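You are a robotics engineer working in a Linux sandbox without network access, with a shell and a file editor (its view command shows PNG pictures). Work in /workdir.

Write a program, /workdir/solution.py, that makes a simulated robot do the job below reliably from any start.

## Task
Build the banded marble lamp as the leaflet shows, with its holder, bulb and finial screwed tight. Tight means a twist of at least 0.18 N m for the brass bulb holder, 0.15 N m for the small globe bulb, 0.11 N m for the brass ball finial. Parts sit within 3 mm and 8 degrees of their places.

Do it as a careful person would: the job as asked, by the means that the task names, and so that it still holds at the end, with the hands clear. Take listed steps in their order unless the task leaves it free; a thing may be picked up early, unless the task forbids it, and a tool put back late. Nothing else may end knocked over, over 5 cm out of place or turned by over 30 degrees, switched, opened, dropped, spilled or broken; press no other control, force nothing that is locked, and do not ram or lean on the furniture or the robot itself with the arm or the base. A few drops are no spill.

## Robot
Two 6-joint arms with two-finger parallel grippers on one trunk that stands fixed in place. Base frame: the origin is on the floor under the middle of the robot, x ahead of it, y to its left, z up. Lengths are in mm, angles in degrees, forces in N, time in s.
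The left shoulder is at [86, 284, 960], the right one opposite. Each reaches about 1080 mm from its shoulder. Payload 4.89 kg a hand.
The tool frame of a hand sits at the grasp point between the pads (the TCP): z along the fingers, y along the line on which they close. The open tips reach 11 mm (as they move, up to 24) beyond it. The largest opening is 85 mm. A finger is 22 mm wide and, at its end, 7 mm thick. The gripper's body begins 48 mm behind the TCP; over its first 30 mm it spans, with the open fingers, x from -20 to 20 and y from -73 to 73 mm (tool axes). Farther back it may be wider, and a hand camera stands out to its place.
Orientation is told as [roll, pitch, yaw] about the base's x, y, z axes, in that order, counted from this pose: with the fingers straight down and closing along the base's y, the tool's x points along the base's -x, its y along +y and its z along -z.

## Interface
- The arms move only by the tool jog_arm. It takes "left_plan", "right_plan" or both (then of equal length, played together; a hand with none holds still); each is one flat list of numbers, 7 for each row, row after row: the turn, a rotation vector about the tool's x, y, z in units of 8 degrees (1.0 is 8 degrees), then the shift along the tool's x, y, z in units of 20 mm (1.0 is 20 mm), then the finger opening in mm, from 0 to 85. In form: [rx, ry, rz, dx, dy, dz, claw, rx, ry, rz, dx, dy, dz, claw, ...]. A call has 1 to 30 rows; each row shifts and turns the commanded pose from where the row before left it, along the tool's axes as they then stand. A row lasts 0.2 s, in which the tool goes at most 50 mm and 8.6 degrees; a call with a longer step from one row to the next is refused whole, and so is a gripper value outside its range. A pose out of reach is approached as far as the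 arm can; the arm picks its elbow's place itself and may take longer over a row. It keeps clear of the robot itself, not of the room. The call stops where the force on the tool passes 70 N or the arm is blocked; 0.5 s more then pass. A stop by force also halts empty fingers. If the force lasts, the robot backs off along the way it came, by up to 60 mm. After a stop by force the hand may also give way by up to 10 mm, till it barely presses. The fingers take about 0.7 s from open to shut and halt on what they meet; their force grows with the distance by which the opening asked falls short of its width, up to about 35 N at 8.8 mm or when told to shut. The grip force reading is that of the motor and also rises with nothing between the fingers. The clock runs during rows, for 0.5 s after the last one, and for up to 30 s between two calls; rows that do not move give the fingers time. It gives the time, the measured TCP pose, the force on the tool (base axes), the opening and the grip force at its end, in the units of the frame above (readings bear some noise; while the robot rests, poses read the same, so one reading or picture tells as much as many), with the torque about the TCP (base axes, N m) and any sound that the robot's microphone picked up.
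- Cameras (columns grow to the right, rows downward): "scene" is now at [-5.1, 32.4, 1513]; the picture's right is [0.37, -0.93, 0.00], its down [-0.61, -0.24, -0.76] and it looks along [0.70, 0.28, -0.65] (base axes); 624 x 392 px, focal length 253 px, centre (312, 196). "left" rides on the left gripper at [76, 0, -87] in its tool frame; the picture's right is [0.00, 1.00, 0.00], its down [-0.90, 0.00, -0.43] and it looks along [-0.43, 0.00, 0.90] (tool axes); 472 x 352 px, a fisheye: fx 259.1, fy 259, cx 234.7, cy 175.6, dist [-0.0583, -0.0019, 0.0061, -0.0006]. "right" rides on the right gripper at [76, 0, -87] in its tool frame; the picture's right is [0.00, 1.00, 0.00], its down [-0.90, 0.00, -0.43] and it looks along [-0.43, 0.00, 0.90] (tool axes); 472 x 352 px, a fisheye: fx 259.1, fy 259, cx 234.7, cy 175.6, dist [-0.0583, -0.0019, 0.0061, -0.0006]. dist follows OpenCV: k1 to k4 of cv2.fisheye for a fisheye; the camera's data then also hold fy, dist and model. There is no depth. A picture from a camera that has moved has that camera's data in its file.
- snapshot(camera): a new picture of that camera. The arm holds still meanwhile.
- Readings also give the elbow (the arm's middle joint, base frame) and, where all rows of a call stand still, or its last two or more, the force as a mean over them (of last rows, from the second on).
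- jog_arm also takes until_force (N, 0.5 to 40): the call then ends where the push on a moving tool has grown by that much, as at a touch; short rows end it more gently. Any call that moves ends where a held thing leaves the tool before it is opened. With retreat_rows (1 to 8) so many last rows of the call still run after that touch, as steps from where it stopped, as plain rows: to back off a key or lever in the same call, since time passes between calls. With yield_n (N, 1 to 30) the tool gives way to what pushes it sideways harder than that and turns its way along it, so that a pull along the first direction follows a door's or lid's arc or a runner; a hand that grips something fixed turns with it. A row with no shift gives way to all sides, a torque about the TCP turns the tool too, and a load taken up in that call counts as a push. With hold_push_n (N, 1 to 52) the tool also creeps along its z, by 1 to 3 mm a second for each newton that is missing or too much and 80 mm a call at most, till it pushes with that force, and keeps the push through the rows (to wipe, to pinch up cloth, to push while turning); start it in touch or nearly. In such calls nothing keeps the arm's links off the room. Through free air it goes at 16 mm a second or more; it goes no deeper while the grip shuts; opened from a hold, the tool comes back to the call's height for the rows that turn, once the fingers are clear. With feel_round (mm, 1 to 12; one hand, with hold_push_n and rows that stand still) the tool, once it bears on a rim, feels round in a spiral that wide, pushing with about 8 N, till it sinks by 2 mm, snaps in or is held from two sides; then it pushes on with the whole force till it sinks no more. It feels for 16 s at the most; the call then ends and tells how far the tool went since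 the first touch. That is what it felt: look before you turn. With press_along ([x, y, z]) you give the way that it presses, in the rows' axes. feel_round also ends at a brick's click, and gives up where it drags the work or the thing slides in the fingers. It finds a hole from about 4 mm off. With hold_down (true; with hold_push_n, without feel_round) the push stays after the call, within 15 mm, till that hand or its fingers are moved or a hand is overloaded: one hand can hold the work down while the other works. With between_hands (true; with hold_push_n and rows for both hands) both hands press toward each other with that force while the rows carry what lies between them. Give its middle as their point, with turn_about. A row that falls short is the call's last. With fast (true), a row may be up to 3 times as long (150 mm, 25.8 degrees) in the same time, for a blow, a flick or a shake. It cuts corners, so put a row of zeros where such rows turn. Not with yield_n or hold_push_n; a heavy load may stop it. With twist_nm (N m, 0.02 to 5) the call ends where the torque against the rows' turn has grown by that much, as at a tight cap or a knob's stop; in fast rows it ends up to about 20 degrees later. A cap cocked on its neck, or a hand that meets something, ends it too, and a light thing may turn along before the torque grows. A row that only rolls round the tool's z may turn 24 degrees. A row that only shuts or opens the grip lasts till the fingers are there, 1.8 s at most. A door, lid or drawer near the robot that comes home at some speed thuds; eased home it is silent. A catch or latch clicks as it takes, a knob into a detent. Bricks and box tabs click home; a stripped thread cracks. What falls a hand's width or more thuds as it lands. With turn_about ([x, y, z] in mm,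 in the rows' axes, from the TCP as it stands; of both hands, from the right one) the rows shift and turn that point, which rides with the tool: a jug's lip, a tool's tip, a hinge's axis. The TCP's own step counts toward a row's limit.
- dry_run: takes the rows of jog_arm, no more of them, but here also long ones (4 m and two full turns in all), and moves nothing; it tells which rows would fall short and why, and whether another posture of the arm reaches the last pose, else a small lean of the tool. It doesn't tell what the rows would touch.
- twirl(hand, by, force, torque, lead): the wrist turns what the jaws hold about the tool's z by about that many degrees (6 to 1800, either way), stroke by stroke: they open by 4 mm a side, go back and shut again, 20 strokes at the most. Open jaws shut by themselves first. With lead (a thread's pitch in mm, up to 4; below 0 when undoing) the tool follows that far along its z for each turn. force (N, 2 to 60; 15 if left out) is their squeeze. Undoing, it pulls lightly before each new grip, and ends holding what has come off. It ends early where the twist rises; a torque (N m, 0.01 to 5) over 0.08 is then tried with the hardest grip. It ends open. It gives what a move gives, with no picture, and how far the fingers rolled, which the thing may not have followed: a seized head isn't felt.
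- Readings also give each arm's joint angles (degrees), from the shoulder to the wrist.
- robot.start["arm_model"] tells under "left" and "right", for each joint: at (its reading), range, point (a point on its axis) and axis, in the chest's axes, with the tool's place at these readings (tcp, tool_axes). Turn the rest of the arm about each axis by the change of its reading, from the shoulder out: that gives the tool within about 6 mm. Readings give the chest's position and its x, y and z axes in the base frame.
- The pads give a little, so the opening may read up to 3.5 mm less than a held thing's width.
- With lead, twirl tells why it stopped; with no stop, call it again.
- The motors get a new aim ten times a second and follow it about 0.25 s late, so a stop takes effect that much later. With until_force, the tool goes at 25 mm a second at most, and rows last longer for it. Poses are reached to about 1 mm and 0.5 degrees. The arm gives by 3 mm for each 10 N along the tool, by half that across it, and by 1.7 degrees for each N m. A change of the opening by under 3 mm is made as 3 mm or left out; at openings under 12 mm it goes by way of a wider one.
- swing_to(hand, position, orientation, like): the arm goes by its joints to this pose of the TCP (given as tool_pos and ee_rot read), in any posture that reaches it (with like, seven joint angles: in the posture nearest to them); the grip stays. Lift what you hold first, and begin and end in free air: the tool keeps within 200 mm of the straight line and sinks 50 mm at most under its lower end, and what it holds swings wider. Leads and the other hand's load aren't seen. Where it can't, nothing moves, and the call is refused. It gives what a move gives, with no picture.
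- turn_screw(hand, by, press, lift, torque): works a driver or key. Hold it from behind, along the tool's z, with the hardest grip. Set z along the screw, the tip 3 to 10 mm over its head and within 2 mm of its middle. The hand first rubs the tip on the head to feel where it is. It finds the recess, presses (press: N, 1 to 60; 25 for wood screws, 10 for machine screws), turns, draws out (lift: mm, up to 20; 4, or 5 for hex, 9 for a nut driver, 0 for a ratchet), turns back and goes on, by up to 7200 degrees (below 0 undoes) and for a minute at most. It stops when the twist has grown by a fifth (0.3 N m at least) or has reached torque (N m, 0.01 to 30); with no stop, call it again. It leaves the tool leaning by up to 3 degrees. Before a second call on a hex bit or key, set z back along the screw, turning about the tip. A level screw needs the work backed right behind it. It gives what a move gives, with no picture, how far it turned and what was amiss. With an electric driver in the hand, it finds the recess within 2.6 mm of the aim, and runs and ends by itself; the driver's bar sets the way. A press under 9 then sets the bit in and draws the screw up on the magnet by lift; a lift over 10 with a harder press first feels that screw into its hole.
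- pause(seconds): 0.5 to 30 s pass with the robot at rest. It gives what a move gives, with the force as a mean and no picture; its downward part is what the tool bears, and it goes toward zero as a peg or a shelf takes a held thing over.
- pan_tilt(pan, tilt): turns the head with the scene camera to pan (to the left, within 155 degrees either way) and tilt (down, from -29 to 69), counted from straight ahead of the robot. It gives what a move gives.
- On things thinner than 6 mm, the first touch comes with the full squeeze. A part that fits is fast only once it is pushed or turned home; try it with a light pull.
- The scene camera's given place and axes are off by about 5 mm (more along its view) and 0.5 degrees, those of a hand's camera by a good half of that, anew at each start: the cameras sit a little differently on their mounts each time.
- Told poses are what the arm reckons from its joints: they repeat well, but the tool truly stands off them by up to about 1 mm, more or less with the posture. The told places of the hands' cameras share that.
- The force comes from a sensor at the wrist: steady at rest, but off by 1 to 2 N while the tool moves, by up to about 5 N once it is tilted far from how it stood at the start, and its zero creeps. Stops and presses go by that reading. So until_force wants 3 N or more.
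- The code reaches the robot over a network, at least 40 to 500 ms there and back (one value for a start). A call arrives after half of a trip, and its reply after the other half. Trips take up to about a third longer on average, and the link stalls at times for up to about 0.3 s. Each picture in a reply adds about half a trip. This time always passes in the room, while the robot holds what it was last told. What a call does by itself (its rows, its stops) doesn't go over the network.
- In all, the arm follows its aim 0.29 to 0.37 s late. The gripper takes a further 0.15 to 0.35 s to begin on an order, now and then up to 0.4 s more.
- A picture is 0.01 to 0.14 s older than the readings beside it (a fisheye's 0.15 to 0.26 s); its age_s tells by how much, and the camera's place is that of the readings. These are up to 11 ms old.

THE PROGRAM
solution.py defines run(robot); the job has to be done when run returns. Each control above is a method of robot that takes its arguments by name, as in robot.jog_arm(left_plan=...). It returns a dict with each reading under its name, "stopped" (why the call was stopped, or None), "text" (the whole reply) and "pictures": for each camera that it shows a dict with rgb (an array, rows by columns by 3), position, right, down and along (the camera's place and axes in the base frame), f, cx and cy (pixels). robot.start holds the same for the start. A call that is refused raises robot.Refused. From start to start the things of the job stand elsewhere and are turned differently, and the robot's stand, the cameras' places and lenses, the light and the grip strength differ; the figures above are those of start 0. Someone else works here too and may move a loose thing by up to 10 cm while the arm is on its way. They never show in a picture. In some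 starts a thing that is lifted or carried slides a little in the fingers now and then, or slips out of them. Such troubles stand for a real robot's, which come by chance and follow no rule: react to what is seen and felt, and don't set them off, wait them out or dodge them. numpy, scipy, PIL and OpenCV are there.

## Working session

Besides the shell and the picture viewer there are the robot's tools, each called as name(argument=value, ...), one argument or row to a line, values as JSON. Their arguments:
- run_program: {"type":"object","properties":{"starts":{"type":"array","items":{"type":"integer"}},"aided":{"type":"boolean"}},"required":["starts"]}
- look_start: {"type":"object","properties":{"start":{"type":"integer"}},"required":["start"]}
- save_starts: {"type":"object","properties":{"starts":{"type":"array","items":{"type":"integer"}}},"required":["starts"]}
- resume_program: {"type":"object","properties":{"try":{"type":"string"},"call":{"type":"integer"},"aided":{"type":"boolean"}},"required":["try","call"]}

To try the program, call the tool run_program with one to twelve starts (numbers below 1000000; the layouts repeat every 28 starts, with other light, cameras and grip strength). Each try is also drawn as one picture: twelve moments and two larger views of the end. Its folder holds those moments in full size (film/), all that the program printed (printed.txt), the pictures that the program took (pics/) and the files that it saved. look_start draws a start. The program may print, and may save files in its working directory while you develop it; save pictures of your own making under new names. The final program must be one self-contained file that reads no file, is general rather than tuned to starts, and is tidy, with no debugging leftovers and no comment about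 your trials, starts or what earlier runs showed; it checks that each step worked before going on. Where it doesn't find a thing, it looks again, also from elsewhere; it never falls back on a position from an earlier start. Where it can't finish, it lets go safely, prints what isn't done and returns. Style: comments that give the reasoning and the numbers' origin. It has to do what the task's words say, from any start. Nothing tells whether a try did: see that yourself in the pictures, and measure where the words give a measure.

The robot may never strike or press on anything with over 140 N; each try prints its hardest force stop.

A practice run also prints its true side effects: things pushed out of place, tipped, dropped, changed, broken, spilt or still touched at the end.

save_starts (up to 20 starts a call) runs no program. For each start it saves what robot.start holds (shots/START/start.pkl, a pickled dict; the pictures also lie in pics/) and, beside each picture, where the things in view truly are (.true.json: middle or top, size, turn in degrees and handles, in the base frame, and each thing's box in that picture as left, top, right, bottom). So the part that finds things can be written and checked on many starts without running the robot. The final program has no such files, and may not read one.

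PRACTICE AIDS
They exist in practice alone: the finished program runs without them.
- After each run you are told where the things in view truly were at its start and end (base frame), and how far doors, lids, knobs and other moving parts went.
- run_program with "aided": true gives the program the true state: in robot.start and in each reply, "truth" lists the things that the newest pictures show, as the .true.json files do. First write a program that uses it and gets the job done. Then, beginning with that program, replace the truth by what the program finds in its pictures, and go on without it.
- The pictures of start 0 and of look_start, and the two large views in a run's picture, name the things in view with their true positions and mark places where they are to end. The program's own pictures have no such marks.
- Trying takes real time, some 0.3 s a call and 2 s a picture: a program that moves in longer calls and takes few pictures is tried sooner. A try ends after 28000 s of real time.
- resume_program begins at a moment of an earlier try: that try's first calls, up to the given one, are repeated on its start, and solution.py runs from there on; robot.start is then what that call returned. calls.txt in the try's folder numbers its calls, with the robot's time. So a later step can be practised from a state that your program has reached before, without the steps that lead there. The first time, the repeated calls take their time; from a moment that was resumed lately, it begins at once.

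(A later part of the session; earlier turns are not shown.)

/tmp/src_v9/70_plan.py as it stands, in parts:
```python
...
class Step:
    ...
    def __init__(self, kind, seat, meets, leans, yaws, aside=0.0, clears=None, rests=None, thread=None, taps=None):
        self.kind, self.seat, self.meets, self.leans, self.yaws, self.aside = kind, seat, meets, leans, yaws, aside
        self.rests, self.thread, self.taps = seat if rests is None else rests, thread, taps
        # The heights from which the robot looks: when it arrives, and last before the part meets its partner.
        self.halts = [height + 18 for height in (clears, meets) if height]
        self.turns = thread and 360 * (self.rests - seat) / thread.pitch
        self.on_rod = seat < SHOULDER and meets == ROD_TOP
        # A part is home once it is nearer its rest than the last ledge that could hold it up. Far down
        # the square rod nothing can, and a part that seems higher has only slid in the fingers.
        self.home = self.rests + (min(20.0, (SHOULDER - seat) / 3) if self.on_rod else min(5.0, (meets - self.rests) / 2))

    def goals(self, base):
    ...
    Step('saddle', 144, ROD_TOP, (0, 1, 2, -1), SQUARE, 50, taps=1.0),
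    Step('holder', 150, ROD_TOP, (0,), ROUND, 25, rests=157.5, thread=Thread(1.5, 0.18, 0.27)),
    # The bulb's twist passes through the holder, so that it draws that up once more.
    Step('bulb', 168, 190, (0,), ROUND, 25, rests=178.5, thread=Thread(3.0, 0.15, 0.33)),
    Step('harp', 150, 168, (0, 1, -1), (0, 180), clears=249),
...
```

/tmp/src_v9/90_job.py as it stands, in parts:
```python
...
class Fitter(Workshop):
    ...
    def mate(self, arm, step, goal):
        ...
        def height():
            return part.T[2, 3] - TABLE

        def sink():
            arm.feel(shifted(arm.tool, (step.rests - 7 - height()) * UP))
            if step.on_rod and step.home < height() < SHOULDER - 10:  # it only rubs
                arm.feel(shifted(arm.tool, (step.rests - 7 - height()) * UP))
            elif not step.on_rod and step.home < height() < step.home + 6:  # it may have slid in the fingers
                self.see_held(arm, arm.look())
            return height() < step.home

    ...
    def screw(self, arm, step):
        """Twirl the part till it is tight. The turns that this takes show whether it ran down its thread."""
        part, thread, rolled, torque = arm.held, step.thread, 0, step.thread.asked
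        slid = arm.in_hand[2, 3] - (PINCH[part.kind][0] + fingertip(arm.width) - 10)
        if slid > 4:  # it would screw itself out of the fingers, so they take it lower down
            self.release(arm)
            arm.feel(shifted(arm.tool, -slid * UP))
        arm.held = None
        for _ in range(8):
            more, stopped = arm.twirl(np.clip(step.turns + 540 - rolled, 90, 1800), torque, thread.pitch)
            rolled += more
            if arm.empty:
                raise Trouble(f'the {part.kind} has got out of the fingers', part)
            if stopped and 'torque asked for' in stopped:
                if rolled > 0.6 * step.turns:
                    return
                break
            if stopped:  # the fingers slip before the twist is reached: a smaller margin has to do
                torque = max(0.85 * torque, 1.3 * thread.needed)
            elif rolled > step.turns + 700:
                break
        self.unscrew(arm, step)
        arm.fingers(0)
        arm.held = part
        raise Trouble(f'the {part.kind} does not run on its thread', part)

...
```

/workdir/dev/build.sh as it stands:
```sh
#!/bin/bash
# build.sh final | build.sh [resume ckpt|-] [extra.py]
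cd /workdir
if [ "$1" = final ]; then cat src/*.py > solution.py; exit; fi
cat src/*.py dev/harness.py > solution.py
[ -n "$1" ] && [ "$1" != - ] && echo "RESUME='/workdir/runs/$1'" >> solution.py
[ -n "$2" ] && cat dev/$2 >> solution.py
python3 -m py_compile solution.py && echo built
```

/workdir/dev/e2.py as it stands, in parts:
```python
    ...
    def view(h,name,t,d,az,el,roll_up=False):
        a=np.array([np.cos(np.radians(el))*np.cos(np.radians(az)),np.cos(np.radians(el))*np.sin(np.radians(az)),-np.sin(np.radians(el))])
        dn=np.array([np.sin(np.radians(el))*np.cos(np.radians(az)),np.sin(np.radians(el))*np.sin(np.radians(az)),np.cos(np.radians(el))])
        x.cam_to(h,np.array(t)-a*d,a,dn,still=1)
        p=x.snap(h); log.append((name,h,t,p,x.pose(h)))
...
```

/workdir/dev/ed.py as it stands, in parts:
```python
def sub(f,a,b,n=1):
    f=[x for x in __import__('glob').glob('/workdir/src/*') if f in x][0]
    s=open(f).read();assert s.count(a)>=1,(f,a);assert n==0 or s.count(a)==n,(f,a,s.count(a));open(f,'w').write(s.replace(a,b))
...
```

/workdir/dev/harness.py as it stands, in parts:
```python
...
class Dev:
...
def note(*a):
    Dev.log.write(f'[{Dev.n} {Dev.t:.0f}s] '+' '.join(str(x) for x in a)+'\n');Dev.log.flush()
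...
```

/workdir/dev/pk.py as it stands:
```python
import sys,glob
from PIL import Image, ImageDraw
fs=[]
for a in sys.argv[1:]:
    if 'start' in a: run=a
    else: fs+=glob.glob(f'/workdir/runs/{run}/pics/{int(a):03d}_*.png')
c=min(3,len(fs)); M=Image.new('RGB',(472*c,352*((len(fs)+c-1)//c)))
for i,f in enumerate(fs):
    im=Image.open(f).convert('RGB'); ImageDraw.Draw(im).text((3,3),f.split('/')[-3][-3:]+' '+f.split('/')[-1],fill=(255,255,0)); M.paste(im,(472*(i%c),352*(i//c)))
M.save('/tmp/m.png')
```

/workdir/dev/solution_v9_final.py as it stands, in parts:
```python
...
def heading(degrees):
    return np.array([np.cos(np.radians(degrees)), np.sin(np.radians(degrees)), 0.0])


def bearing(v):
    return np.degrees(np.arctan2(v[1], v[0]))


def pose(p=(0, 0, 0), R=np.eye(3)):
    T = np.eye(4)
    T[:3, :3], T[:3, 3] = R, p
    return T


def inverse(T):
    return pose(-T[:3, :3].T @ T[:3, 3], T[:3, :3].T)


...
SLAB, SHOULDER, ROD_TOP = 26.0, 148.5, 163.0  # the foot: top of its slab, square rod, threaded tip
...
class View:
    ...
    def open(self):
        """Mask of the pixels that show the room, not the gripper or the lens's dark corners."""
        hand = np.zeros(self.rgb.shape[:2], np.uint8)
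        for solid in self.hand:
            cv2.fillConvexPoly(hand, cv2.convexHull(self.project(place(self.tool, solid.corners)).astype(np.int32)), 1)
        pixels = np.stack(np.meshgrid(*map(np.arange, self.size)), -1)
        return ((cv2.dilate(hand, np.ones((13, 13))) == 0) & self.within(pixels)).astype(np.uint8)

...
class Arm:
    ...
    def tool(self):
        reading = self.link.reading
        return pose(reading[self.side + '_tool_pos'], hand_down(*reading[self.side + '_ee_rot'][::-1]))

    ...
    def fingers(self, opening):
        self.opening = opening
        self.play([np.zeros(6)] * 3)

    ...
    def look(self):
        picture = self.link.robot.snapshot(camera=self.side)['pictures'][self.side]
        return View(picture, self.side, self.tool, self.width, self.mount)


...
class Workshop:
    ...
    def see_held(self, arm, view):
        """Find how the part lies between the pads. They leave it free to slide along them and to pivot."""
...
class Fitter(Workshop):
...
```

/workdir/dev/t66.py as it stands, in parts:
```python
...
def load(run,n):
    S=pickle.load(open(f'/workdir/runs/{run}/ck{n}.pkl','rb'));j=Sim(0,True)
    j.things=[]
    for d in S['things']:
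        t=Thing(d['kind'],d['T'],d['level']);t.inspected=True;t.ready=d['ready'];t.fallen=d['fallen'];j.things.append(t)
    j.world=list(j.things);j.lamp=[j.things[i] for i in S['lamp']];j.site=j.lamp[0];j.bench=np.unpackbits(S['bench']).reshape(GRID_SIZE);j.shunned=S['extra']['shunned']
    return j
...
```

View /tmp/m.png

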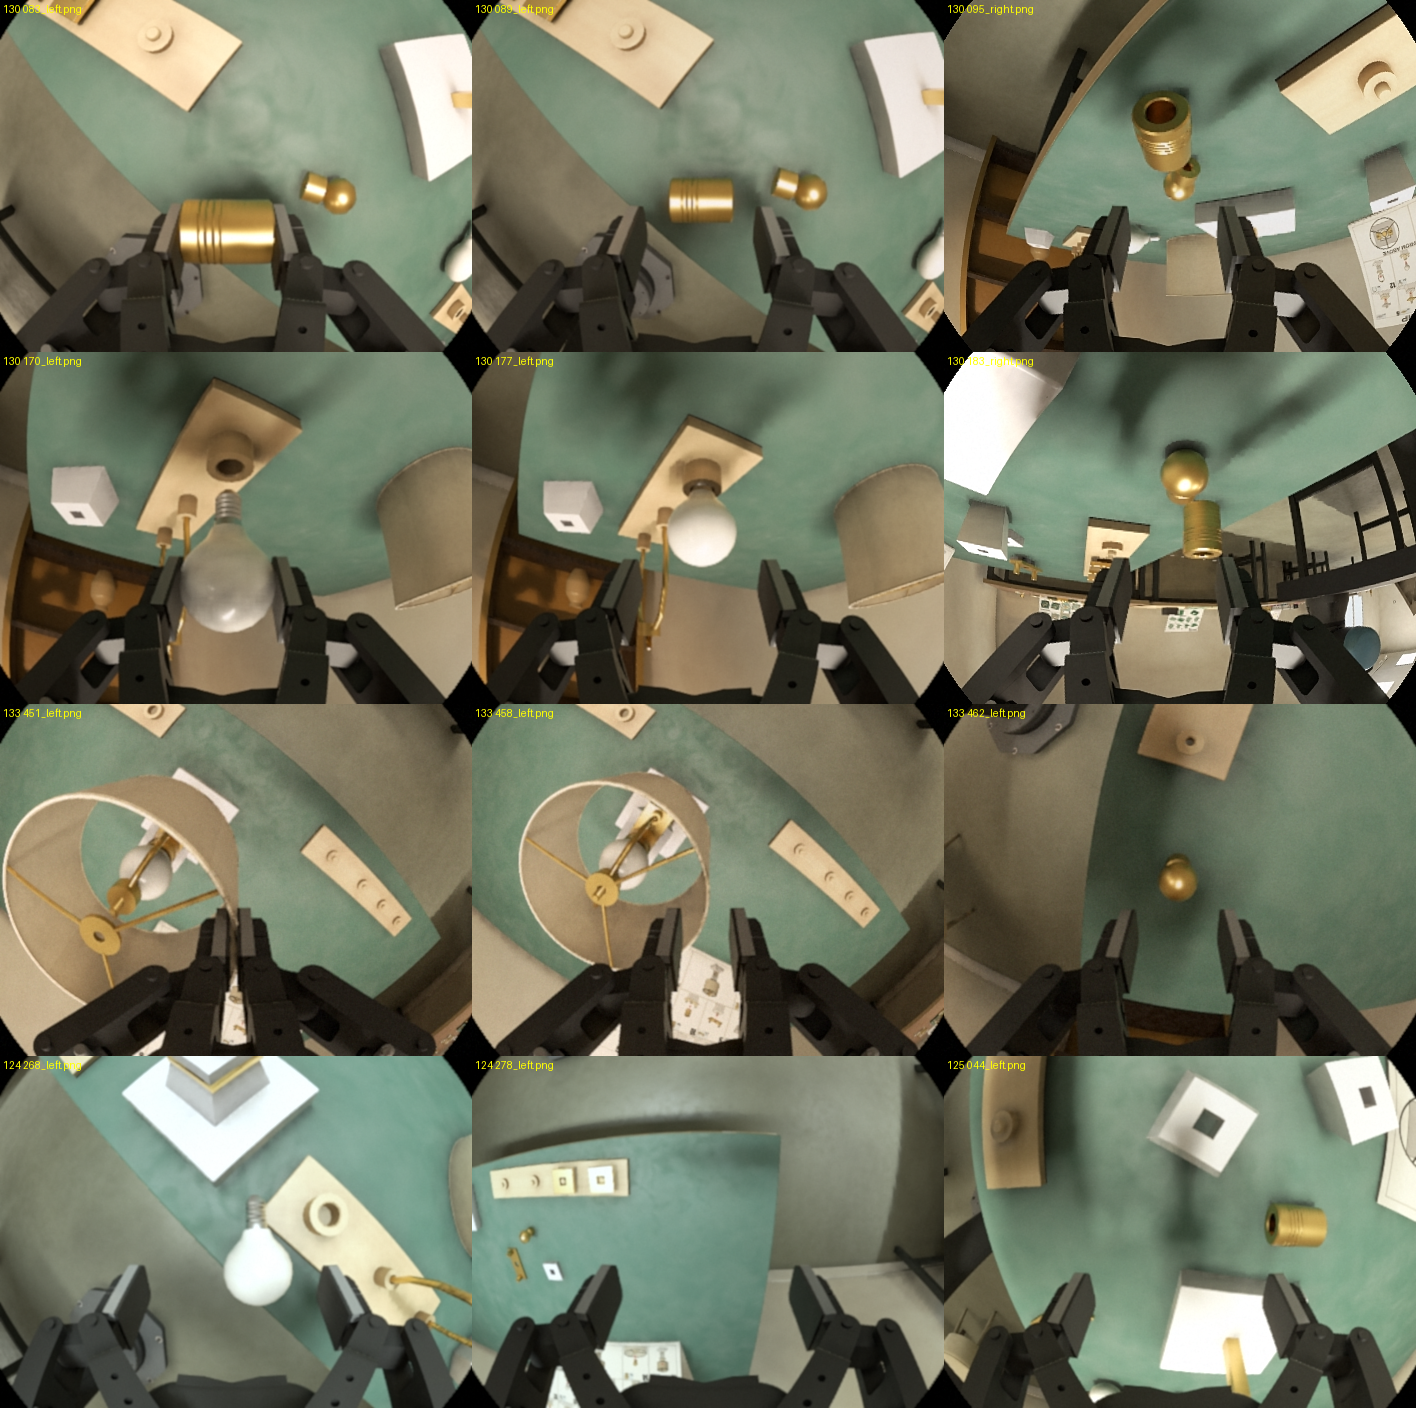

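```bash
cd /workdir; ls runs/034_start133/pics/*.png | tail -28 | sed 's#.*/##' | tr '\n' ' '; python3 - <<'E'
import json,numpy as np,sys,glob
sys.path.insert(0,'/workdir'); import solution as S
for f in sorted(glob.glob('runs/034_start133/pics/*.json'))[-26:]:
    j=json.load(open(f))
    T=S.pose(j['position'],np.column_stack([j['right'],j['down'],j['along']]))@S.inverse(S.CAMERA)
    print(f.split('/')[-1],(T[:3,3]-[0,0,740]).round(1),round(S.bearing(-T[:3,0])),end=' | ')
E
sed -n 405,430p runs/034_start133/calls.txt | tr '\n' ';'; python3 dev/pk.py 034_start133 458 462 $(ls runs/034_start133/pics/*.png | tail -5 | sed 's#.*/##' | cut -c1-3 | head -4)
```

```text
436_left.png 439_left.png 441_left.png 448_left.png 451_left.png 458_left.png 462_left.png 469_left.png 471_left.png 473_left.png 475_left.png 477_left.png 479_left.png 481_left.png 484_right.png 486_right.png 488_right.png 491_right.png 493_right.png 495_right.png 498_right.png 500_right.png 502_right.png 504_right.png 506_right.png 511_left.png 518_left.png 529_left.png 441_left.json [793.6 -85.6 168.3] 70 | 448_left.json [721.4 175.8 425.4] 40 | 451_left.json [718.2 173.6 314.7] 38 | 458_left.json [718.8 173.1 333.8] 37 | 462_left.json [ 670.1 -251.    97.2] -75 | 469_left.json [698.5 659.1 302.1] 0 | 471_left.json [800.5 620.2 300.8] -70 | 473_left.json [870.8 420.  300.7] 0 | 475_left.json [700.  399.8 299.9] 0 | 477_left.json [789.8 299.2 300.9] 89 | 479_left.json [821.4 170.3 329.1] -10 | 481_left.json [679.6 150.7 330.3] 0 | 484_right.json [679.7  60.  329. ] 0 | 486_right.json [829.8 -29.4 300.3] 15 | 488_right.json [788.8 -59.2 299.1] -80 | 491_right.json [ 679.6 -200.   300. ] 0 | 493_right.json [ 859.  -229.9  299.7] 0 | 495_right.json [ 789.4 -279.6  300. ] 80 | 498_right.json [ 668.5 -251.1   85.3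] -90 | 500_right.json [ 669.9 -248.1   85.1] 90 | 502_right.json [ 647.8 -257.2   81.2] -1 | 504_right.json [ 670.  -251.6   90.5] -90 | 506_right.json [ 670.9 -249.2   90.5] 90 | 511_left.json [ 670.5 -249.3   94.9] 41 | 518_left.json [790.1 116.6 339. ] 0 | 529_left.json [766.9 119.9 368.7] -23 | 405 1246.8 s jog_arm;406 1249.0 s jog_arm;407 1250.8 s jog_arm;408 1252.9 s jog_arm;409 1253.1 s snapshot;410 1262.6 s jog_arm;411 1265.4 s jog_arm;412 1265.6 s snapshot;413 1268.2 s jog_arm;414 1269.8 s jog_arm;415 1271.8 s jog_arm;416 1278.9 s jog_arm;417 1283.1 s jog_arm;418 1285.3 s jog_arm;419 1285.5 s snapshot;420 1289.1 s jog_arm;421 1289.3 s snapshot;422 1293.5 s jog_arm;423 1293.7 s snapshot;424 1296.6 s jog_arm;425 1296.8 s snapshot;426 1301.2 s jog_arm;427 1301.4 s snapshot;428 1307.1 s jog_arm;429 1307.3 s snapshot;430 1310.0 s jog_arm;
```

View /tmp/m.png

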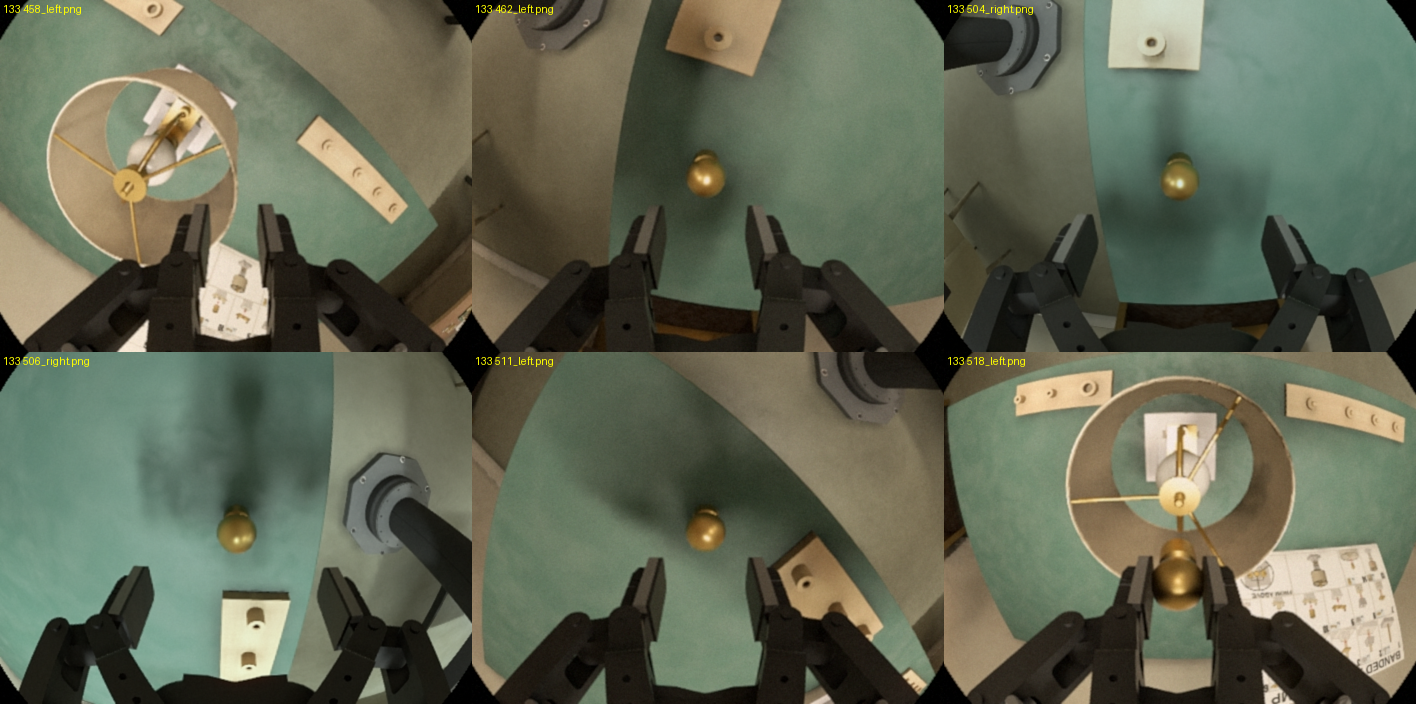

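```bash
cd /workdir; cat dev/ed.py; cat dev/x_harp.py dev/x_drop.py; tail -12 dev/harness.py; cat > /tmp/e.py <<'E'
from ed import *
sub('70_plan.py', """        # A part is home once it is nearer its rest than the last ledge that could hold it up. Far down
        # the square rod nothing can, and a part that seems higher has only slid in the fingers.
        self.home = self.rests + (min(20.0, (SHOULDER - seat) / 3) if self.on_rod else min(5.0, (meets - self.rests) / 2))
""", """        # A part is home once it is nearer its rest than the last ledge that could hold it up: a thread's tip is only
        # 5 mm higher. Far down the square rod nothing can, and a part that seems higher has only slid in the fingers.
        self.home = self.rests + (min(20.0, (SHOULDER - seat) / 3) if self.on_rod else 2.5 if thread else 5.0)
""")
sub('70_plan.py', "rests=157.5", "rests=155.5")
sub('70_plan.py', "rests=178.5", "rests=176.5")
sub('90_job.py', """            elif not step.on_rod and step.home < height() < step.home + 6:  # it may have slid in the fingers
                self.see_held(arm, arm.look())
""", """            elif not (step.on_rod or step.thread) and step.home < height() < step.home + 6:  # no ledge is here, so it has slid
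                self.see_held(arm, arm.look())
""")
sub('90_job.py', "rolled > 0.6 * step.turns", "rolled > 0.7 * step.turns")
E
PYTHONPATH=/workdir/dev python3 /tmp/e.py; diff -r /tmp/src_v9 src; python3 dev/unused.py
```

```text
def sub(f,a,b,n=1):
    f=[x for x in __import__('glob').glob('/workdir/src/*') if f in x][0]
    s=open(f).read();assert s.count(a)>=1,(f,a);assert n==0 or s.count(a)==n,(f,a,s.count(a));open(f,'w').write(s.replace(a,b))
def cut(f,a,b,new):
    """replace from the start of a up to the start of b (None: end of file)"""
    f=[x for x in __import__('glob').glob('/workdir/src/*') if f in x][0]
    s=open(f).read();assert s.count(a)==1,(f,a,s.count(a));i=s.index(a);k=len(s) if b is None else s.index(b,i+1);open(f,'w').write(s[:i]+new+s[k:])
START=int(os.getcwd().split('start')[-1].split('/')[0])
_see=Workshop.see_held;_astray=astray;CNT=[0,0]
def _see2(s,arm,view):
    r=_see(s,arm,view)
    if arm.held.kind=='harp' and len(s.lamp)==11:
        CNT[0]+=1
        if CNT[0]==2 and START%4<2:
            way=heading(START*50);note('INJECT harp aim',way)
            arm.in_hand=arm.in_hand@pose(8*way);arm.held.T=view.tool@arm.in_hand
    return r
Workshop.see_held=_see2
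def astray(step,part,base):
    r=_astray(step,part,base)
    if step.kind=='harp':
        CNT[1]+=1;note('  astray',r,(inverse(base)@part.T)[:3,3])
        if START%4==1 and CNT[1]==1: note('INJECT pass');return False
    return r
_pl=Fitter.plumb
def _pl2(s,arm):
    note('PLUMB',(s.lamp[-1].T-s.lamp[0].T)[:2,3]);_pl(s,arm);note('PLUMBED',(s.lamp[-1].T-s.lamp[0].T)[:2,3])
Fitter.plumb=_pl2
def DROP(kind): return 0.2*(int(os.getcwd().split('start')[-1].split('/')[0])%2)*(kind!='foot') if 'start' in os.getcwd() else 0
    old=Trouble.__init__
    Trouble.__init__=lambda s,m,*d:(old(s,m,*d),note('TROUBLE',m))[0]
def run(robot):
    Dev.log=open('log.txt','w');Dev.looks=open('looks.pkl','wb');install()
    Dev.job=j=Fitter(Spy(robot))
    if RESUME: restore(j,pickle.load(open(RESUME,'rb')))
    try: MAIN(j)
    except BaseException: print(traceback.format_exc()[-200:]);note(traceback.format_exc())
    print('lamp',len(j.lamp),f'{Dev.t:.0f}s cpu {time.process_time():.0f}')
RESUME=None
def DROP(kind): return 0
def MAIN(j): j.build()
diff -r /tmp/src_v9/70_plan.py src/70_plan.py
33,35c33,35
<         # A part is home once it is nearer its rest than the last ledge that could hold it up. Far down
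<         # the square rod nothing can, and a part that seems higher has only slid in the fingers.
<         self.home = self.rests + (min(20.0, (SHOULDER - seat) / 3) if self.on_rod else min(5.0, (meets - self.rests) / 2))
---
>         # A part is home once it is nearer its rest than the last ledge that could hold it up: a thread's tip is only
>         # 5 mm higher. Far down the square rod nothing can, and a part that seems higher has only slid in the fingers.
>         self.home = self.rests + (min(20.0, (SHOULDER - seat) / 3) if self.on_rod else 2.5 if thread else 5.0)
59c59
<     Step('holder', 150, ROD_TOP, (0,), ROUND, 25, rests=157.5, thread=Thread(1.5, 0.18, 0.27)),
---
>     Step('holder', 150, ROD_TOP, (0,), ROUND, 25, rests=155.5, thread=Thread(1.5, 0.18, 0.27)),
61c61
<     Step('bulb', 168, 190, (0,), ROUND, 25, rests=178.5, thread=Thread(3.0, 0.15, 0.33)),
---
>     Step('bulb', 168, 190, (0,), ROUND, 25, rests=176.5, thread=Thread(3.0, 0.15, 0.33)),
diff -r /tmp/src_v9/90_job.py src/90_job.py
183c183
<             elif not step.on_rod and step.home < height() < step.home + 6:  # it may have slid in the fingers
---
>             elif not (step.on_rod or step.thread) and step.home < height() < step.home + 6:  # no ledge is here, so it has slid
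237c237
<                 if rolled > 0.6 * step.turns:
---
>                 if rolled > 0.7 * step.turns:
unused def run
2515 lines; >120: 41 >130: 0 >135 0 130
```

```bash
cd /workdir; cat > dev/x_thread.py <<'E'
START=int(os.getcwd().split('start')[-1].split('/')[0])
_see=Workshop.see_held;_mate=Fitter.mate;DONE=set();PEND=[]
def _mate2(s,arm,step,goal):
    PEND[:]=[step.kind] if step.thread and step.kind not in DONE else []
    return _mate(s,arm,step,goal)
Fitter.mate=_mate2
def _see2(s,arm,view):
    r=_see(s,arm,view)
    if PEND and arm.held.kind==PEND[0]:
        k=PEND.pop();DONE.add(k);way={'holder':1.8,'bulb':2.2,'finial':2.0}[k]*heading(START*50+len(k)*70);note('INJECT aim',k,way)
        arm.in_hand=arm.in_hand@pose(way);arm.held.T=view.tool@arm.in_hand
    return r
Workshop.see_held=_see2
def DROP(kind):
    if kind=='shade' and START%3==0 and len(Dev.job.lamp)==12 and 'drop' not in DONE:
        DONE.add('drop');return 1
    return 0
E
dev/build.sh - x_thread.py
```

```text
built
```

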